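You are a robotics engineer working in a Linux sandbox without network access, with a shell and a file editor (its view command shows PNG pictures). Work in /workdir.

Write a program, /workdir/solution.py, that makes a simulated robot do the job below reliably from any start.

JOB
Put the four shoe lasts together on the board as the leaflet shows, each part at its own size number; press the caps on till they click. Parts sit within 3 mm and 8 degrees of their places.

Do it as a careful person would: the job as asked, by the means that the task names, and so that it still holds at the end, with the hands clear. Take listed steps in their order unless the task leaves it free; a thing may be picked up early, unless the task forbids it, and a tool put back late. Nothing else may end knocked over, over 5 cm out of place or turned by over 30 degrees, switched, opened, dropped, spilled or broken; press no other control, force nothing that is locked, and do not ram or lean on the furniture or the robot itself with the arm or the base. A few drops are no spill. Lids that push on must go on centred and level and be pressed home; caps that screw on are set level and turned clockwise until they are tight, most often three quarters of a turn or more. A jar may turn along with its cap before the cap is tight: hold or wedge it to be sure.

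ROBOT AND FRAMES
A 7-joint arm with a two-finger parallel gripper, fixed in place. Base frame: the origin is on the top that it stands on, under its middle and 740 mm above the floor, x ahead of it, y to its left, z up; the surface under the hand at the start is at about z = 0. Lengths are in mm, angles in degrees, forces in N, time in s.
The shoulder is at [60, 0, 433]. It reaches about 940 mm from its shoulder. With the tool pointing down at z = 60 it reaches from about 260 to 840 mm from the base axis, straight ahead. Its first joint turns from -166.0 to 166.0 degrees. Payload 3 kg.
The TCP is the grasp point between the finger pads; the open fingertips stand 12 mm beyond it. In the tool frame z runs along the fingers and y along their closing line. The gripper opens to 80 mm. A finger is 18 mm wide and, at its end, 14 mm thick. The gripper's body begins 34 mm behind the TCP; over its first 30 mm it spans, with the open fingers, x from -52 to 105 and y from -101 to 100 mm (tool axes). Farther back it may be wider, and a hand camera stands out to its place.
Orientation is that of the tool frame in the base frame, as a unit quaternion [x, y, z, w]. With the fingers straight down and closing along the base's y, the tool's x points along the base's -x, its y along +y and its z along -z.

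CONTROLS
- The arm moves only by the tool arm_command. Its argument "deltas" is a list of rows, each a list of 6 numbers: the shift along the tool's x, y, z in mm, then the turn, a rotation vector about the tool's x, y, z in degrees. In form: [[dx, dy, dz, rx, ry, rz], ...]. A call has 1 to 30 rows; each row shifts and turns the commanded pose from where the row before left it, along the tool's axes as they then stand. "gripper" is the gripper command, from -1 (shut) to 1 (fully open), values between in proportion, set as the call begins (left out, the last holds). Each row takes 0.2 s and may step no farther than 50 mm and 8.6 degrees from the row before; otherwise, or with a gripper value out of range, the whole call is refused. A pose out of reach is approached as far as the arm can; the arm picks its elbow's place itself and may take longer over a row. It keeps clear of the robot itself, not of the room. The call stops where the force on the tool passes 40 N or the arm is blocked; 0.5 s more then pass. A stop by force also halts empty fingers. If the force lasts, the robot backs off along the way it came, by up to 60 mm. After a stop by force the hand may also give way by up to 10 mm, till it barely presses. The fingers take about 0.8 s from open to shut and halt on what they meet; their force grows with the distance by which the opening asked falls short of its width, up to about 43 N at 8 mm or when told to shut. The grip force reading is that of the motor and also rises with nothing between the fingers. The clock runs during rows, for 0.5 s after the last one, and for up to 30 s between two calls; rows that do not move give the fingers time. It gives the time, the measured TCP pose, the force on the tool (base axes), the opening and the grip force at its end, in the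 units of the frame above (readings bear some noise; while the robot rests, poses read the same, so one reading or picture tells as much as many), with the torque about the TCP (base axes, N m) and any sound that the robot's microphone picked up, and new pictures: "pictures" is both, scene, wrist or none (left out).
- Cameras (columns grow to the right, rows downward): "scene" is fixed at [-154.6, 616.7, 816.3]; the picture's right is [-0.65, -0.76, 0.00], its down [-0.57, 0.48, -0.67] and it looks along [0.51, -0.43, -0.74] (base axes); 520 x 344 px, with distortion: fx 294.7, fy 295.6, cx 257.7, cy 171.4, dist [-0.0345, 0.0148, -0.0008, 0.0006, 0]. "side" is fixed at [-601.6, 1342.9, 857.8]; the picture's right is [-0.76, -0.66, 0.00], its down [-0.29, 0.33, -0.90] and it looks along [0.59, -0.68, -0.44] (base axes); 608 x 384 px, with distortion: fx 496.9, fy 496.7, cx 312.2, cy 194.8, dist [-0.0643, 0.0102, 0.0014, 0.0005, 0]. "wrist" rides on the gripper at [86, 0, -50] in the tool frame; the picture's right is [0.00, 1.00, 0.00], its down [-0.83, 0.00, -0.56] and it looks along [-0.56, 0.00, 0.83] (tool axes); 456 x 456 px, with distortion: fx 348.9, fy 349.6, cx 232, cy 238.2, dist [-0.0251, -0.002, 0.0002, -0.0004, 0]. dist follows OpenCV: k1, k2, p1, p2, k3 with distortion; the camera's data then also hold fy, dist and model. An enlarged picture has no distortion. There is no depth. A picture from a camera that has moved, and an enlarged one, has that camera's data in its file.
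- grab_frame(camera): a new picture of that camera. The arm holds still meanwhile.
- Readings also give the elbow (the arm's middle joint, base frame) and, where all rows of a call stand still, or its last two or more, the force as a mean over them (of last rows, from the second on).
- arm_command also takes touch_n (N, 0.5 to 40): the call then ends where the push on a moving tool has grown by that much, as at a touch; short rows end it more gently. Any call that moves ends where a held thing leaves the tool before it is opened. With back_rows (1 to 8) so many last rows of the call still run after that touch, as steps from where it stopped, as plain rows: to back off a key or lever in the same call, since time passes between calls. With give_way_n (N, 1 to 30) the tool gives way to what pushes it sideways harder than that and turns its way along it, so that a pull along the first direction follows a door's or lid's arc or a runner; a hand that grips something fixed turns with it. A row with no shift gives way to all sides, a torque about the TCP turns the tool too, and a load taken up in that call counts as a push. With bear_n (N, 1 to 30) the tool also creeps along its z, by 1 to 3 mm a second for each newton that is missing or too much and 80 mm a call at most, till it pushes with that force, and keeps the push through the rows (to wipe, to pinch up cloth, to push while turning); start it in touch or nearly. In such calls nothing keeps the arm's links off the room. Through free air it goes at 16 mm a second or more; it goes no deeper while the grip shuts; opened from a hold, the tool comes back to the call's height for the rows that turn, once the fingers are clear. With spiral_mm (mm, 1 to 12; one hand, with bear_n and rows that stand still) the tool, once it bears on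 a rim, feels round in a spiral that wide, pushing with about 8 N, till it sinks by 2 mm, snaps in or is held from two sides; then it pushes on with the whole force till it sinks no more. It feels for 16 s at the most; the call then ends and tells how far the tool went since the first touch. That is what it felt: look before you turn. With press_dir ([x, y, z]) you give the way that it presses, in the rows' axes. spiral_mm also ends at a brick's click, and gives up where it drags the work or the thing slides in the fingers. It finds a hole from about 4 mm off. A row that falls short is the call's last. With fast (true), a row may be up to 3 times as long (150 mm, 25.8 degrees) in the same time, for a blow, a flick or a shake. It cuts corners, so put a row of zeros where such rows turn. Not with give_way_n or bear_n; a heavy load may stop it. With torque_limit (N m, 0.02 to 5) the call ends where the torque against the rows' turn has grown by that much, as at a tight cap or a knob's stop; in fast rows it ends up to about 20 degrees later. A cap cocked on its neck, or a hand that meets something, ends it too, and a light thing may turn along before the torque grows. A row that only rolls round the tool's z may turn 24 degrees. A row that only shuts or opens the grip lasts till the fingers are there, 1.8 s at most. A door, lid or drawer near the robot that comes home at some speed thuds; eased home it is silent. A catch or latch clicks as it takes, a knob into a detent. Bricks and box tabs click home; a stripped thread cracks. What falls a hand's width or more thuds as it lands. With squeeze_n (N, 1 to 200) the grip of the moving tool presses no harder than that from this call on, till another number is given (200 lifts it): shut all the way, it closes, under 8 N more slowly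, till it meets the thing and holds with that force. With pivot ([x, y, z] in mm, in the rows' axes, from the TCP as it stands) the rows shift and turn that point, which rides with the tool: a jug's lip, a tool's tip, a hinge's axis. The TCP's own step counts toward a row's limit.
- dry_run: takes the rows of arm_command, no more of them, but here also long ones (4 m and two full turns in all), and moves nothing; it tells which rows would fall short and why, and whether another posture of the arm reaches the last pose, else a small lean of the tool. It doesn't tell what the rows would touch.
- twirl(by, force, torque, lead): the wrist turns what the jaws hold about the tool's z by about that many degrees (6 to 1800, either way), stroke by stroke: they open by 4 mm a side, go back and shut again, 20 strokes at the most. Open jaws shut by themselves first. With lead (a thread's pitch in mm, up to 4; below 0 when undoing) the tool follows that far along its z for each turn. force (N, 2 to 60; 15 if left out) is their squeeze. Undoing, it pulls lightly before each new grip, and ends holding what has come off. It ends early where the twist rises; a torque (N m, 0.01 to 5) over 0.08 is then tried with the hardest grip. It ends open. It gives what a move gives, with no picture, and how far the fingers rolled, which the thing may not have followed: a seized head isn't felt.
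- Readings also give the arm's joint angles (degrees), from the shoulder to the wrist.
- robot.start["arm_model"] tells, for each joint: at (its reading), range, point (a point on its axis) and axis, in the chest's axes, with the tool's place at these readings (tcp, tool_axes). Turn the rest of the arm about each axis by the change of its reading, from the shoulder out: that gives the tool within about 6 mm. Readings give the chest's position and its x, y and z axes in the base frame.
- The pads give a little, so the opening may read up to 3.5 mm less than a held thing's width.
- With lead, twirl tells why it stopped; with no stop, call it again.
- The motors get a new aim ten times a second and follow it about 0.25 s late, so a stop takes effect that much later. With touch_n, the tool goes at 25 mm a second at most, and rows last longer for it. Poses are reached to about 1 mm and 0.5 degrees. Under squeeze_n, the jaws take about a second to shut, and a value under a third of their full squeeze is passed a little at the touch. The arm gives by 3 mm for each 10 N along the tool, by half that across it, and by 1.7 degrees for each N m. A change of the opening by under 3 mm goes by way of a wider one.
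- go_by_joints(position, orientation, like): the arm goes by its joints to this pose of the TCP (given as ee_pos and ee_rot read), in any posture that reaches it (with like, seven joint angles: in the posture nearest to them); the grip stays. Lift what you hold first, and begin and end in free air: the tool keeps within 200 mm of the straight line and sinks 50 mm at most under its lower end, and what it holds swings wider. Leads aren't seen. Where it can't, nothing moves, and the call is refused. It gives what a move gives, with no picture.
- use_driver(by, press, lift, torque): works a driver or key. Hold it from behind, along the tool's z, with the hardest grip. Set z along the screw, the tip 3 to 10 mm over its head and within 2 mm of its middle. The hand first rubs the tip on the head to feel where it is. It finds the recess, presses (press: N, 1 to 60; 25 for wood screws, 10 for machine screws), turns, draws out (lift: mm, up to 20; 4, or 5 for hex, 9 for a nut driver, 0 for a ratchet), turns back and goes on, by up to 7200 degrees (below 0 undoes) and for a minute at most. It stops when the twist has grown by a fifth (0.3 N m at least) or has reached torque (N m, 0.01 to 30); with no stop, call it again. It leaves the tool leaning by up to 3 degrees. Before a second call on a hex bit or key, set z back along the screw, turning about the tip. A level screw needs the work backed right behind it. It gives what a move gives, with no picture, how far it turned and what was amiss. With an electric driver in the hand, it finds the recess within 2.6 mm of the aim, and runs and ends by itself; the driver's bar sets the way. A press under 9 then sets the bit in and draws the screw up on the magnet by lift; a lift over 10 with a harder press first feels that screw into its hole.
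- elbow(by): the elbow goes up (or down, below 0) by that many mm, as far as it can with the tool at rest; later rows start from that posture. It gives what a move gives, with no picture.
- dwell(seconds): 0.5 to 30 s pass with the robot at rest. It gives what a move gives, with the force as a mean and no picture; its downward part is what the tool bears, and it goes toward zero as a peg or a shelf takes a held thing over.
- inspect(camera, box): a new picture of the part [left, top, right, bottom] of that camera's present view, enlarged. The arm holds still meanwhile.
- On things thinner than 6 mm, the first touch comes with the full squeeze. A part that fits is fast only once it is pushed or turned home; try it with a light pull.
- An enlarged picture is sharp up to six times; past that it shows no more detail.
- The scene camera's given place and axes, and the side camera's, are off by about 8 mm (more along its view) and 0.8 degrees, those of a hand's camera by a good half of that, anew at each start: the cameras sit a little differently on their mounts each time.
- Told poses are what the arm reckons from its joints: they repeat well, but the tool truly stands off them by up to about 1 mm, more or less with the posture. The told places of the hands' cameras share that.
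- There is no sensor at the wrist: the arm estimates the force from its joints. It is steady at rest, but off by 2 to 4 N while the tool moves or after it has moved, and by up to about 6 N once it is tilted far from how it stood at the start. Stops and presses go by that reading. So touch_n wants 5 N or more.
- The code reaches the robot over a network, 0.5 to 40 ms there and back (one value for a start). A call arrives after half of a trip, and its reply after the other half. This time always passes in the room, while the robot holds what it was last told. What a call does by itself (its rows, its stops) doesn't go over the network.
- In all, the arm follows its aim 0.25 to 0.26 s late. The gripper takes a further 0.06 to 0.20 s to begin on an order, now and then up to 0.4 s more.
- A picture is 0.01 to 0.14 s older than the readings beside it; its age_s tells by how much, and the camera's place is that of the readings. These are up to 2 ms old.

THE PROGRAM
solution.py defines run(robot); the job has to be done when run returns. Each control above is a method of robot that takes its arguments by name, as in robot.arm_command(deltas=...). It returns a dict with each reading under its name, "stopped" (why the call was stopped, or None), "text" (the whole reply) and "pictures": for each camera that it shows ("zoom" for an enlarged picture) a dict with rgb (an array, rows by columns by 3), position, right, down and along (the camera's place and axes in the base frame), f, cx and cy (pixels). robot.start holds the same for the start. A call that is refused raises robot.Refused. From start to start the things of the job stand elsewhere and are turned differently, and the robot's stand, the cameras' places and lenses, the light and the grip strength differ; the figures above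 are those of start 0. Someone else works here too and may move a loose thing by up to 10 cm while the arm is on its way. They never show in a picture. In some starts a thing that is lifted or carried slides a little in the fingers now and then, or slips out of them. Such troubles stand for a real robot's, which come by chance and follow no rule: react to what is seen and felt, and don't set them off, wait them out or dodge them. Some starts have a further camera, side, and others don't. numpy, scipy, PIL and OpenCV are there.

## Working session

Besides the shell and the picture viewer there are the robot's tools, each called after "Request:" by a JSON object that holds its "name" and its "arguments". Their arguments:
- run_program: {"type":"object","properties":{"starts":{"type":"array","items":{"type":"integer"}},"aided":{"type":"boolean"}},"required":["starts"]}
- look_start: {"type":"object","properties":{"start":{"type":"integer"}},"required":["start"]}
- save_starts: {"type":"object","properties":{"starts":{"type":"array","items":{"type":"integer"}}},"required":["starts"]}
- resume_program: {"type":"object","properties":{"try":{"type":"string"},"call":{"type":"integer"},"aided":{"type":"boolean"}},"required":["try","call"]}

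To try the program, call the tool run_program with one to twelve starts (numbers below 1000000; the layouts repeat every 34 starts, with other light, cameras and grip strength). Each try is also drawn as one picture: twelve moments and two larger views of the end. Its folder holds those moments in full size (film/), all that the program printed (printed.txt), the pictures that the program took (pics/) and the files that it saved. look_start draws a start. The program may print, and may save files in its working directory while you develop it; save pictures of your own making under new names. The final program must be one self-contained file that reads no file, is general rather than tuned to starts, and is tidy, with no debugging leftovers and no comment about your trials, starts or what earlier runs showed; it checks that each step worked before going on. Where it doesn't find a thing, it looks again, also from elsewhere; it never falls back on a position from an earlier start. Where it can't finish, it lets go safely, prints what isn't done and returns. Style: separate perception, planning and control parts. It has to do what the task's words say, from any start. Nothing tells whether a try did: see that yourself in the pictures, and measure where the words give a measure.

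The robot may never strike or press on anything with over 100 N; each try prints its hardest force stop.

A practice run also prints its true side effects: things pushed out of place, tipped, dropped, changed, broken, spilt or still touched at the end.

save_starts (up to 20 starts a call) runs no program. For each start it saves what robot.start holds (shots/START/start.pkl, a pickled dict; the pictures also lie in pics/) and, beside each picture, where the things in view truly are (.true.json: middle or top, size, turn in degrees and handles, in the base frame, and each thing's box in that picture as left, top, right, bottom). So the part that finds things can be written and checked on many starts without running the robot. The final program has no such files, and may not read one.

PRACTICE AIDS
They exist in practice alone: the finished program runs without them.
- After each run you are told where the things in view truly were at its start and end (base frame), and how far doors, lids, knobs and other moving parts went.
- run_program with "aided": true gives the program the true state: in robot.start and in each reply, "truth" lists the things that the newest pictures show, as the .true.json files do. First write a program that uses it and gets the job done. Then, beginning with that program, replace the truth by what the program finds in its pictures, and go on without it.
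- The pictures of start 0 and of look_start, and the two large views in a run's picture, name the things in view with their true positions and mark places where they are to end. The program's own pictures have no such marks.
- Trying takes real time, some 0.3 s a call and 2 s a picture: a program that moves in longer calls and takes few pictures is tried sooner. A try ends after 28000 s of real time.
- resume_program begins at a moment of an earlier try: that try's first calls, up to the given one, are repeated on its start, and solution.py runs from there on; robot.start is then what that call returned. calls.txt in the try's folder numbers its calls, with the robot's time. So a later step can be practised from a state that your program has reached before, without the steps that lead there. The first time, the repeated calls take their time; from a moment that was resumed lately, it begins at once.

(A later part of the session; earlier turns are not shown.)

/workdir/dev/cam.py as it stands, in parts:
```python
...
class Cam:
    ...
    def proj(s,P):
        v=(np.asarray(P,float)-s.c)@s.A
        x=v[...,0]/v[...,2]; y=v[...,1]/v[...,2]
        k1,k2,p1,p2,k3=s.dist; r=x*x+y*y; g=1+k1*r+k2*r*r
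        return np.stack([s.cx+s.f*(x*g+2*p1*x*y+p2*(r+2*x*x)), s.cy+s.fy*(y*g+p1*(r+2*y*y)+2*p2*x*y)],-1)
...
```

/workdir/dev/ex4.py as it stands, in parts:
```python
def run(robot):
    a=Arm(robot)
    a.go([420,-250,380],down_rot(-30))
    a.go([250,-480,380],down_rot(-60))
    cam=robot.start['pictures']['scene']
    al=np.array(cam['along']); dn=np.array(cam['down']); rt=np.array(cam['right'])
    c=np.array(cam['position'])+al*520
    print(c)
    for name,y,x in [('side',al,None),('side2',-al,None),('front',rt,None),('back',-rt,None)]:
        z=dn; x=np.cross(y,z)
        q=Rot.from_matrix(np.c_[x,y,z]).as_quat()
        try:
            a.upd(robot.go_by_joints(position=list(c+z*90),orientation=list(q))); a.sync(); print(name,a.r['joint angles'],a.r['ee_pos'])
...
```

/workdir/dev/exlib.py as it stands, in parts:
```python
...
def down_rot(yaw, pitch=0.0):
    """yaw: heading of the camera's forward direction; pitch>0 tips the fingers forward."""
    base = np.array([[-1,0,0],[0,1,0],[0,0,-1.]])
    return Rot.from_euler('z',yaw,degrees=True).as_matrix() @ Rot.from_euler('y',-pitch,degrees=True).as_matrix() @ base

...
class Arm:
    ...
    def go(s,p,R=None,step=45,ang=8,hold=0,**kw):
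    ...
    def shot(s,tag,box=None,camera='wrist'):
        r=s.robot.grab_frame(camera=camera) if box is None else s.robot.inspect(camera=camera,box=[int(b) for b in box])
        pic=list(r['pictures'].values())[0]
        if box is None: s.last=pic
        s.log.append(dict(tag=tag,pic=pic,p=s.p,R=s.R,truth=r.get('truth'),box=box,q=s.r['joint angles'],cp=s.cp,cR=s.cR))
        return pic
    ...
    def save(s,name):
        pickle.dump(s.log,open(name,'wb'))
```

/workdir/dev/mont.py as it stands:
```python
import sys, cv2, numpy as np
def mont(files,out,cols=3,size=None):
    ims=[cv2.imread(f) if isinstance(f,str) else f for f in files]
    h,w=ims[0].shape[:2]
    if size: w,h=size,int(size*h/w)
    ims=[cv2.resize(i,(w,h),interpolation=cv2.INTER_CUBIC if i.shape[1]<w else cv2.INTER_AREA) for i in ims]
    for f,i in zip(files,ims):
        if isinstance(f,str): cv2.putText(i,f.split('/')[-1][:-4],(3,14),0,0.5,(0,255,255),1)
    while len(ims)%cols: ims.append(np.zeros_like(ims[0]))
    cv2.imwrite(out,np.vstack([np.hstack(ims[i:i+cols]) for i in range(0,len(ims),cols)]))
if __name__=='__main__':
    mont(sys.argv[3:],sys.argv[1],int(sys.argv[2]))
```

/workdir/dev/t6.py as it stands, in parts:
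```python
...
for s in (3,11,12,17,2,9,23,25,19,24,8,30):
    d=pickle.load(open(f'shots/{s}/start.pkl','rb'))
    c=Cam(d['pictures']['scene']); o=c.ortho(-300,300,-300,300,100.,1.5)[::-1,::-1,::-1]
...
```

View /workdir/pics/a.png

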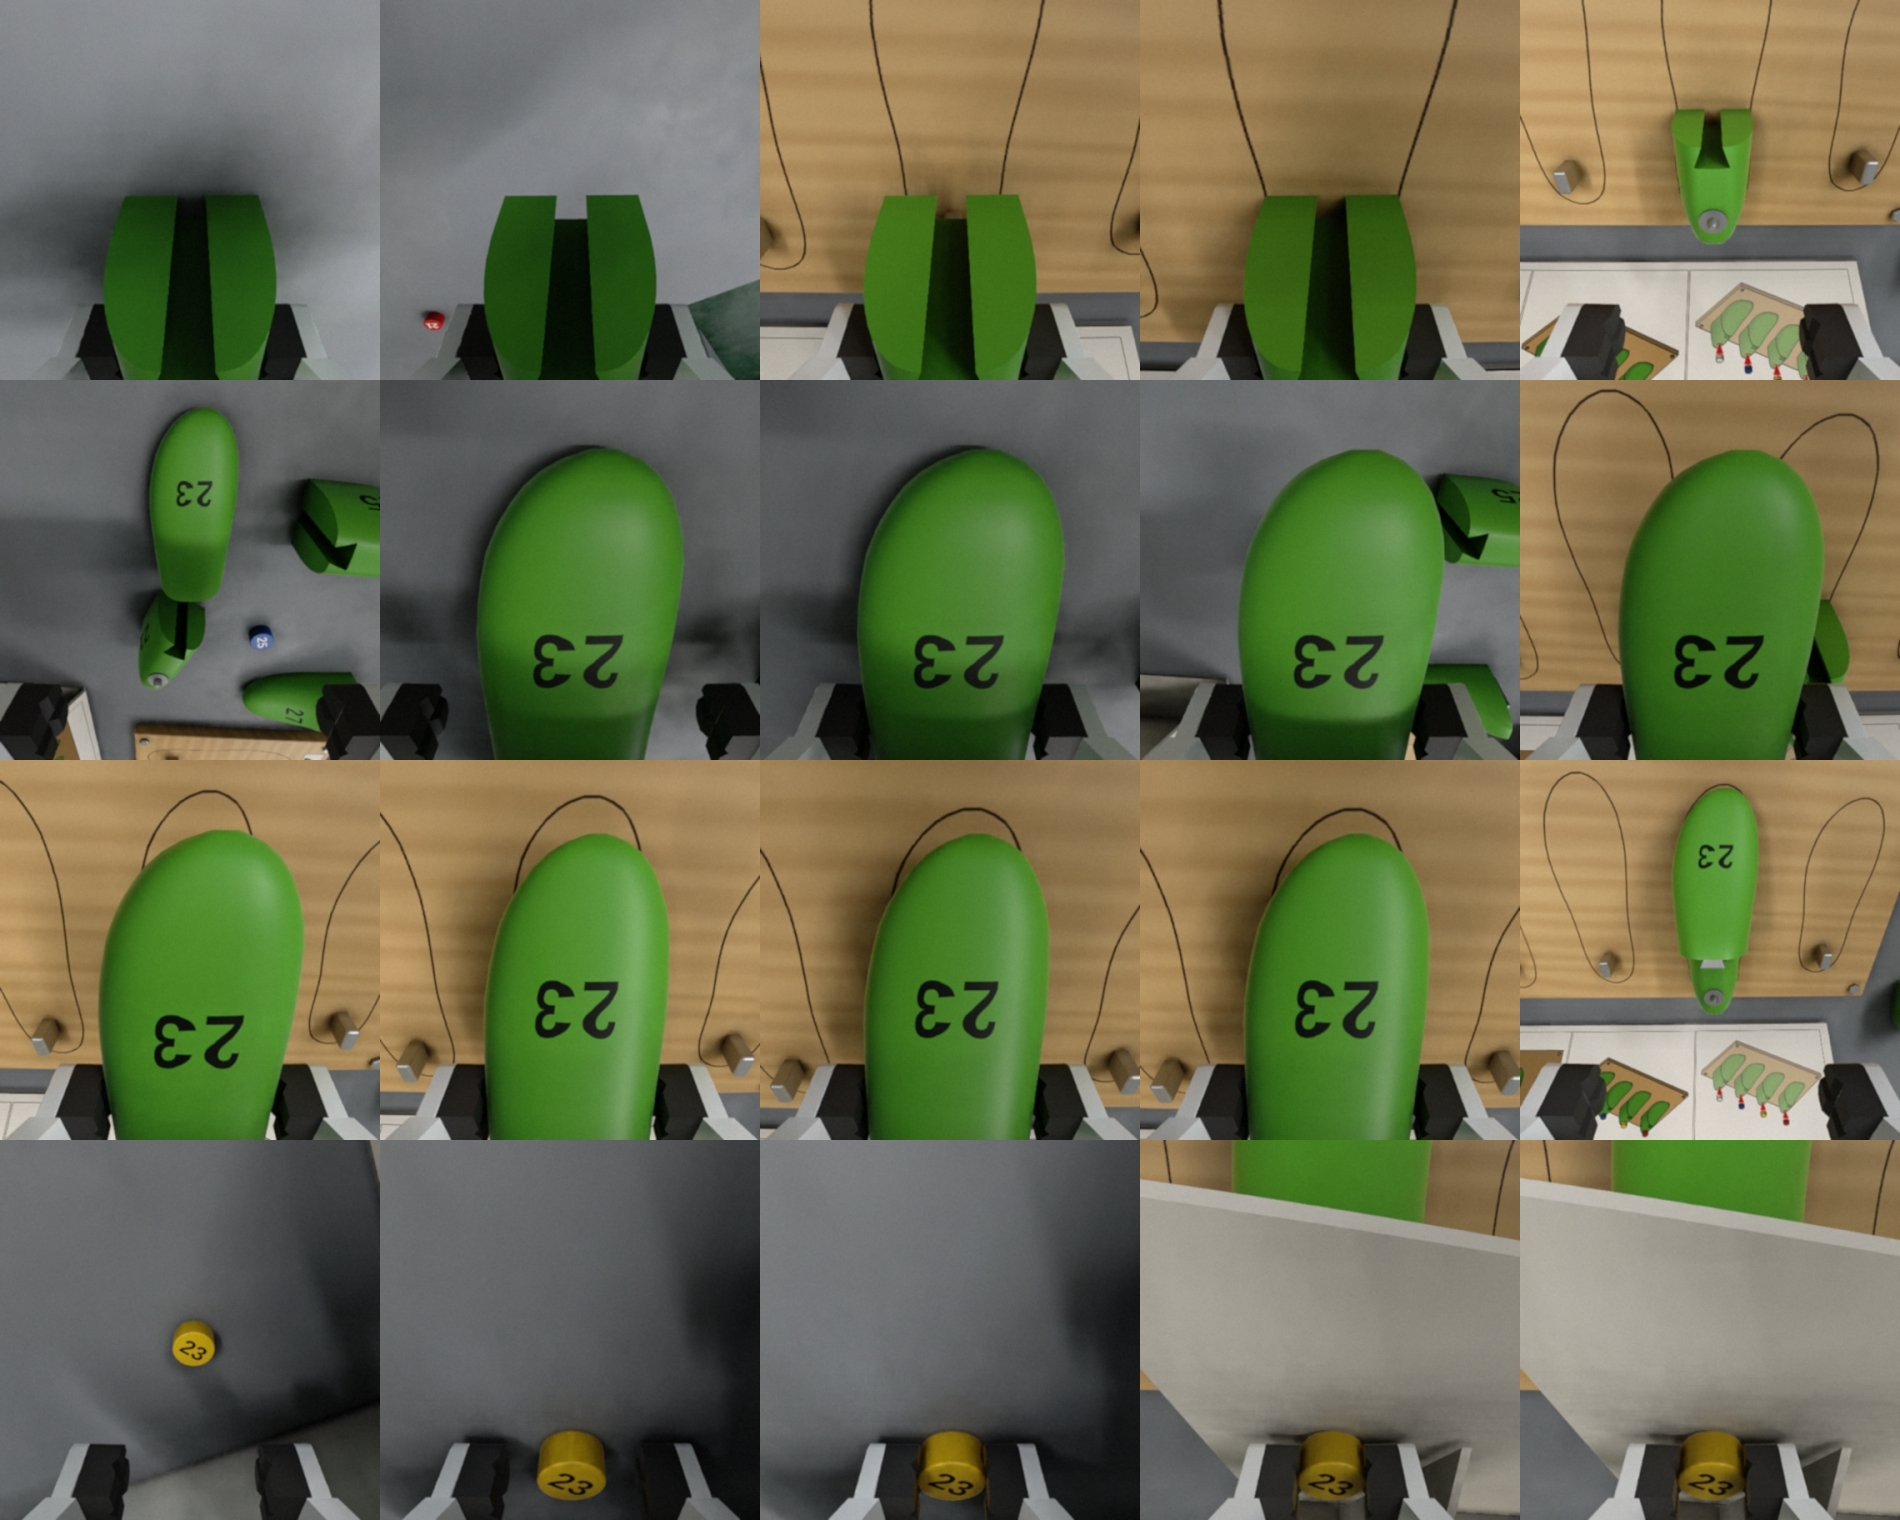

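```bash
cd /workdir; cat > dev/t8.py <<'E'
import sys,json; sys.path.insert(0,'dev')
from cam import *
from mont import mont
ims=[]
for s in range(34):
    d=pickle.load(open(f'shots/{s}/start.pkl','rb'))
    lf=None
    for c in ('scene','side','wrist'):
        try: T=json.load(open(f'shots/{s}/pics/000_{c}.true.json'))['things']
        except: continue
        for t in T:
            if t['name']=='leaflet': lf=t
    if lf is None: continue
    h=np.radians(round((lf['yaw']+90)/45)*45); R=np.array([[np.cos(h),-np.sin(h),0],[np.sin(h),np.cos(h),0],[0,0,1]])
    c=Cam(d['pictures']['scene'])
    X,Y=np.meshgrid(np.arange(850,-200,-3.),np.arange(900,-900,-3.),indexing='ij')
    uv=c.proj(np.stack([X,Y,0*X],-1)@R.T).astype(np.float32)
    o=cv2.remap(c.rgb[...,::-1].copy(),uv[...,0],uv[...,1],cv2.INTER_CUBIC)
    o=(255*(o/255.)**.7).astype(np.uint8).copy()
    for k in range(-200,850,100): o[int((850-k)/3)%350,::6]=(0,0,255)
    for k in range(-800,900,200): o[::6,int((900-k)/3)]=(0,0,255)
    p=R.T@lf['centre']; cv2.rectangle(o,(int((900-p[1]-210)/3),int((850-p[0]-96)/3)),(int((900-p[1]+210)/3),int((850-p[0]+96)/3)),(255,0,255))
    cv2.putText(o,f'{s} {np.degrees(h):.0f} {p[0]:.0f} {p[1]:.0f}',(3,14),0,.5,(0,255,255)); ims.append(o)
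mont(ims[:15],'pics/a.png',3)
E
python3 dev/t8.py
```

```text
(no output)
```

View /workdir/pics/a.png

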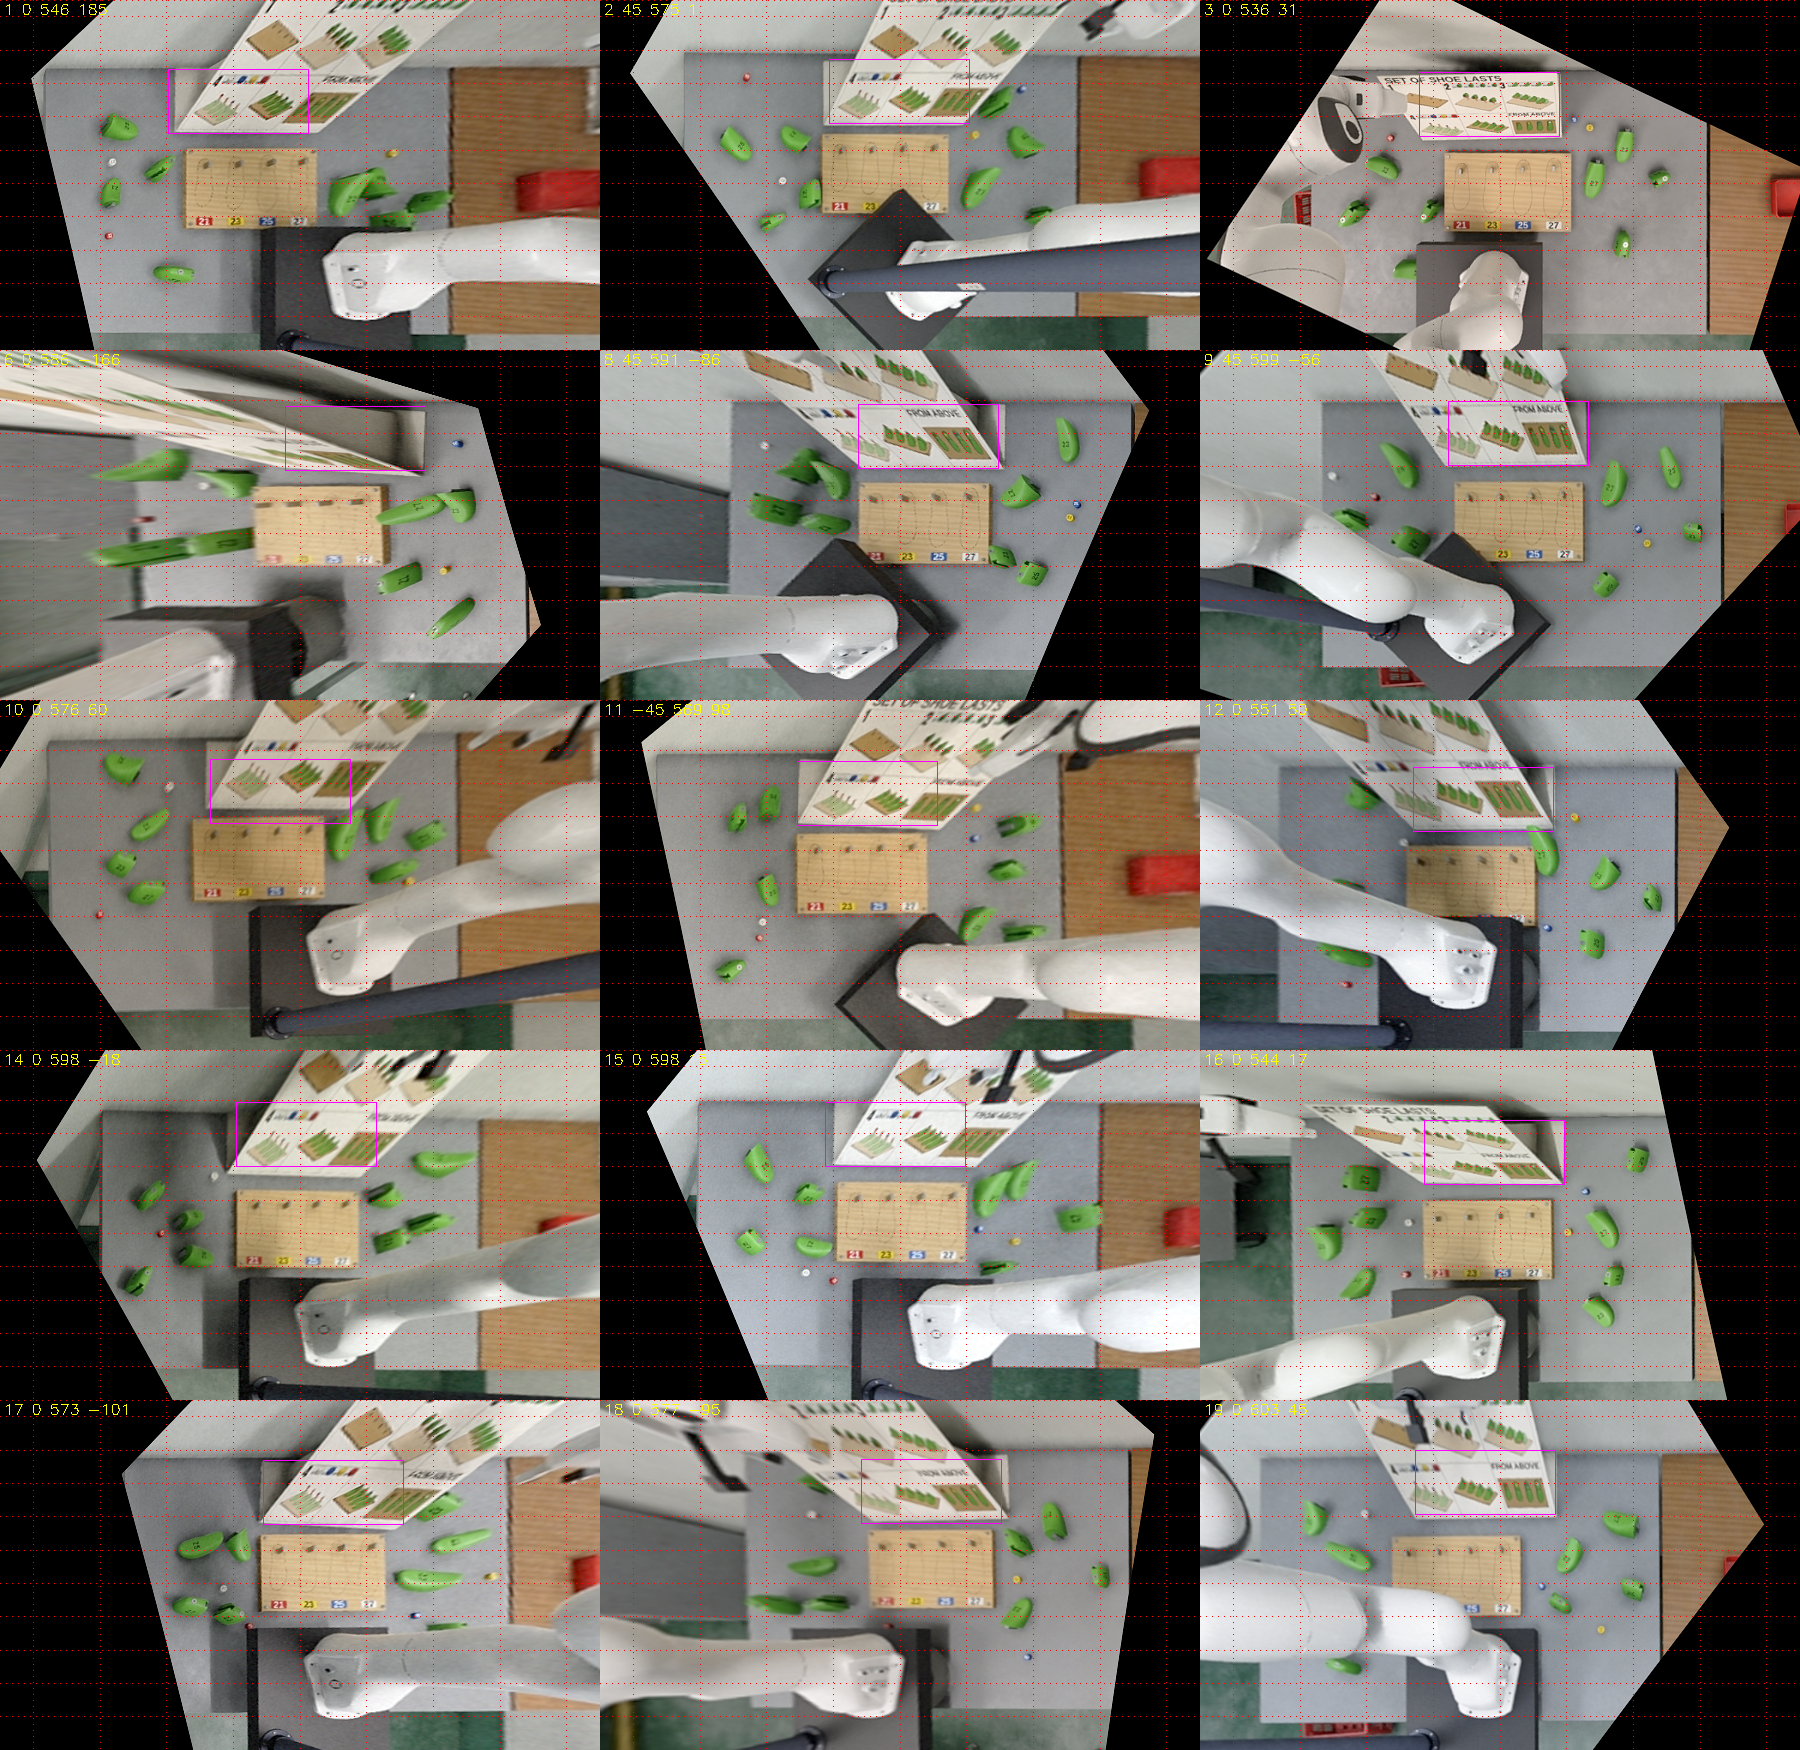

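```bash
cd /workdir; cat > dev/ex6.py <<'E'
def run(robot):
    a=Arm(robot)
    def pose(az): return [60+385*np.cos(np.radians(az)),385*np.sin(np.radians(az)),460],down_rot(az,-20)
    az0=np.degrees(np.arctan2(a.p[1],a.p[0]-60))
    a.go([a.p[0],a.p[1],460]); a.go(*pose(az0))
    azs=[-120,-80,-40,0,40,80,120]
    if az0>0: azs=azs[::-1]
    for az in azs:
        n=int(abs(az-az0)//45)
        for k in range(n): a.go(*pose(az0+(az-az0)*(k+1)/(n+1)))
        a.go(*pose(az),hold=1); az0=az; a.shot('survey')
    a.save('survey.pkl')
E
cat dev/exlib.py dev/ex6.py > solution.py
```

```text
(no output)
```

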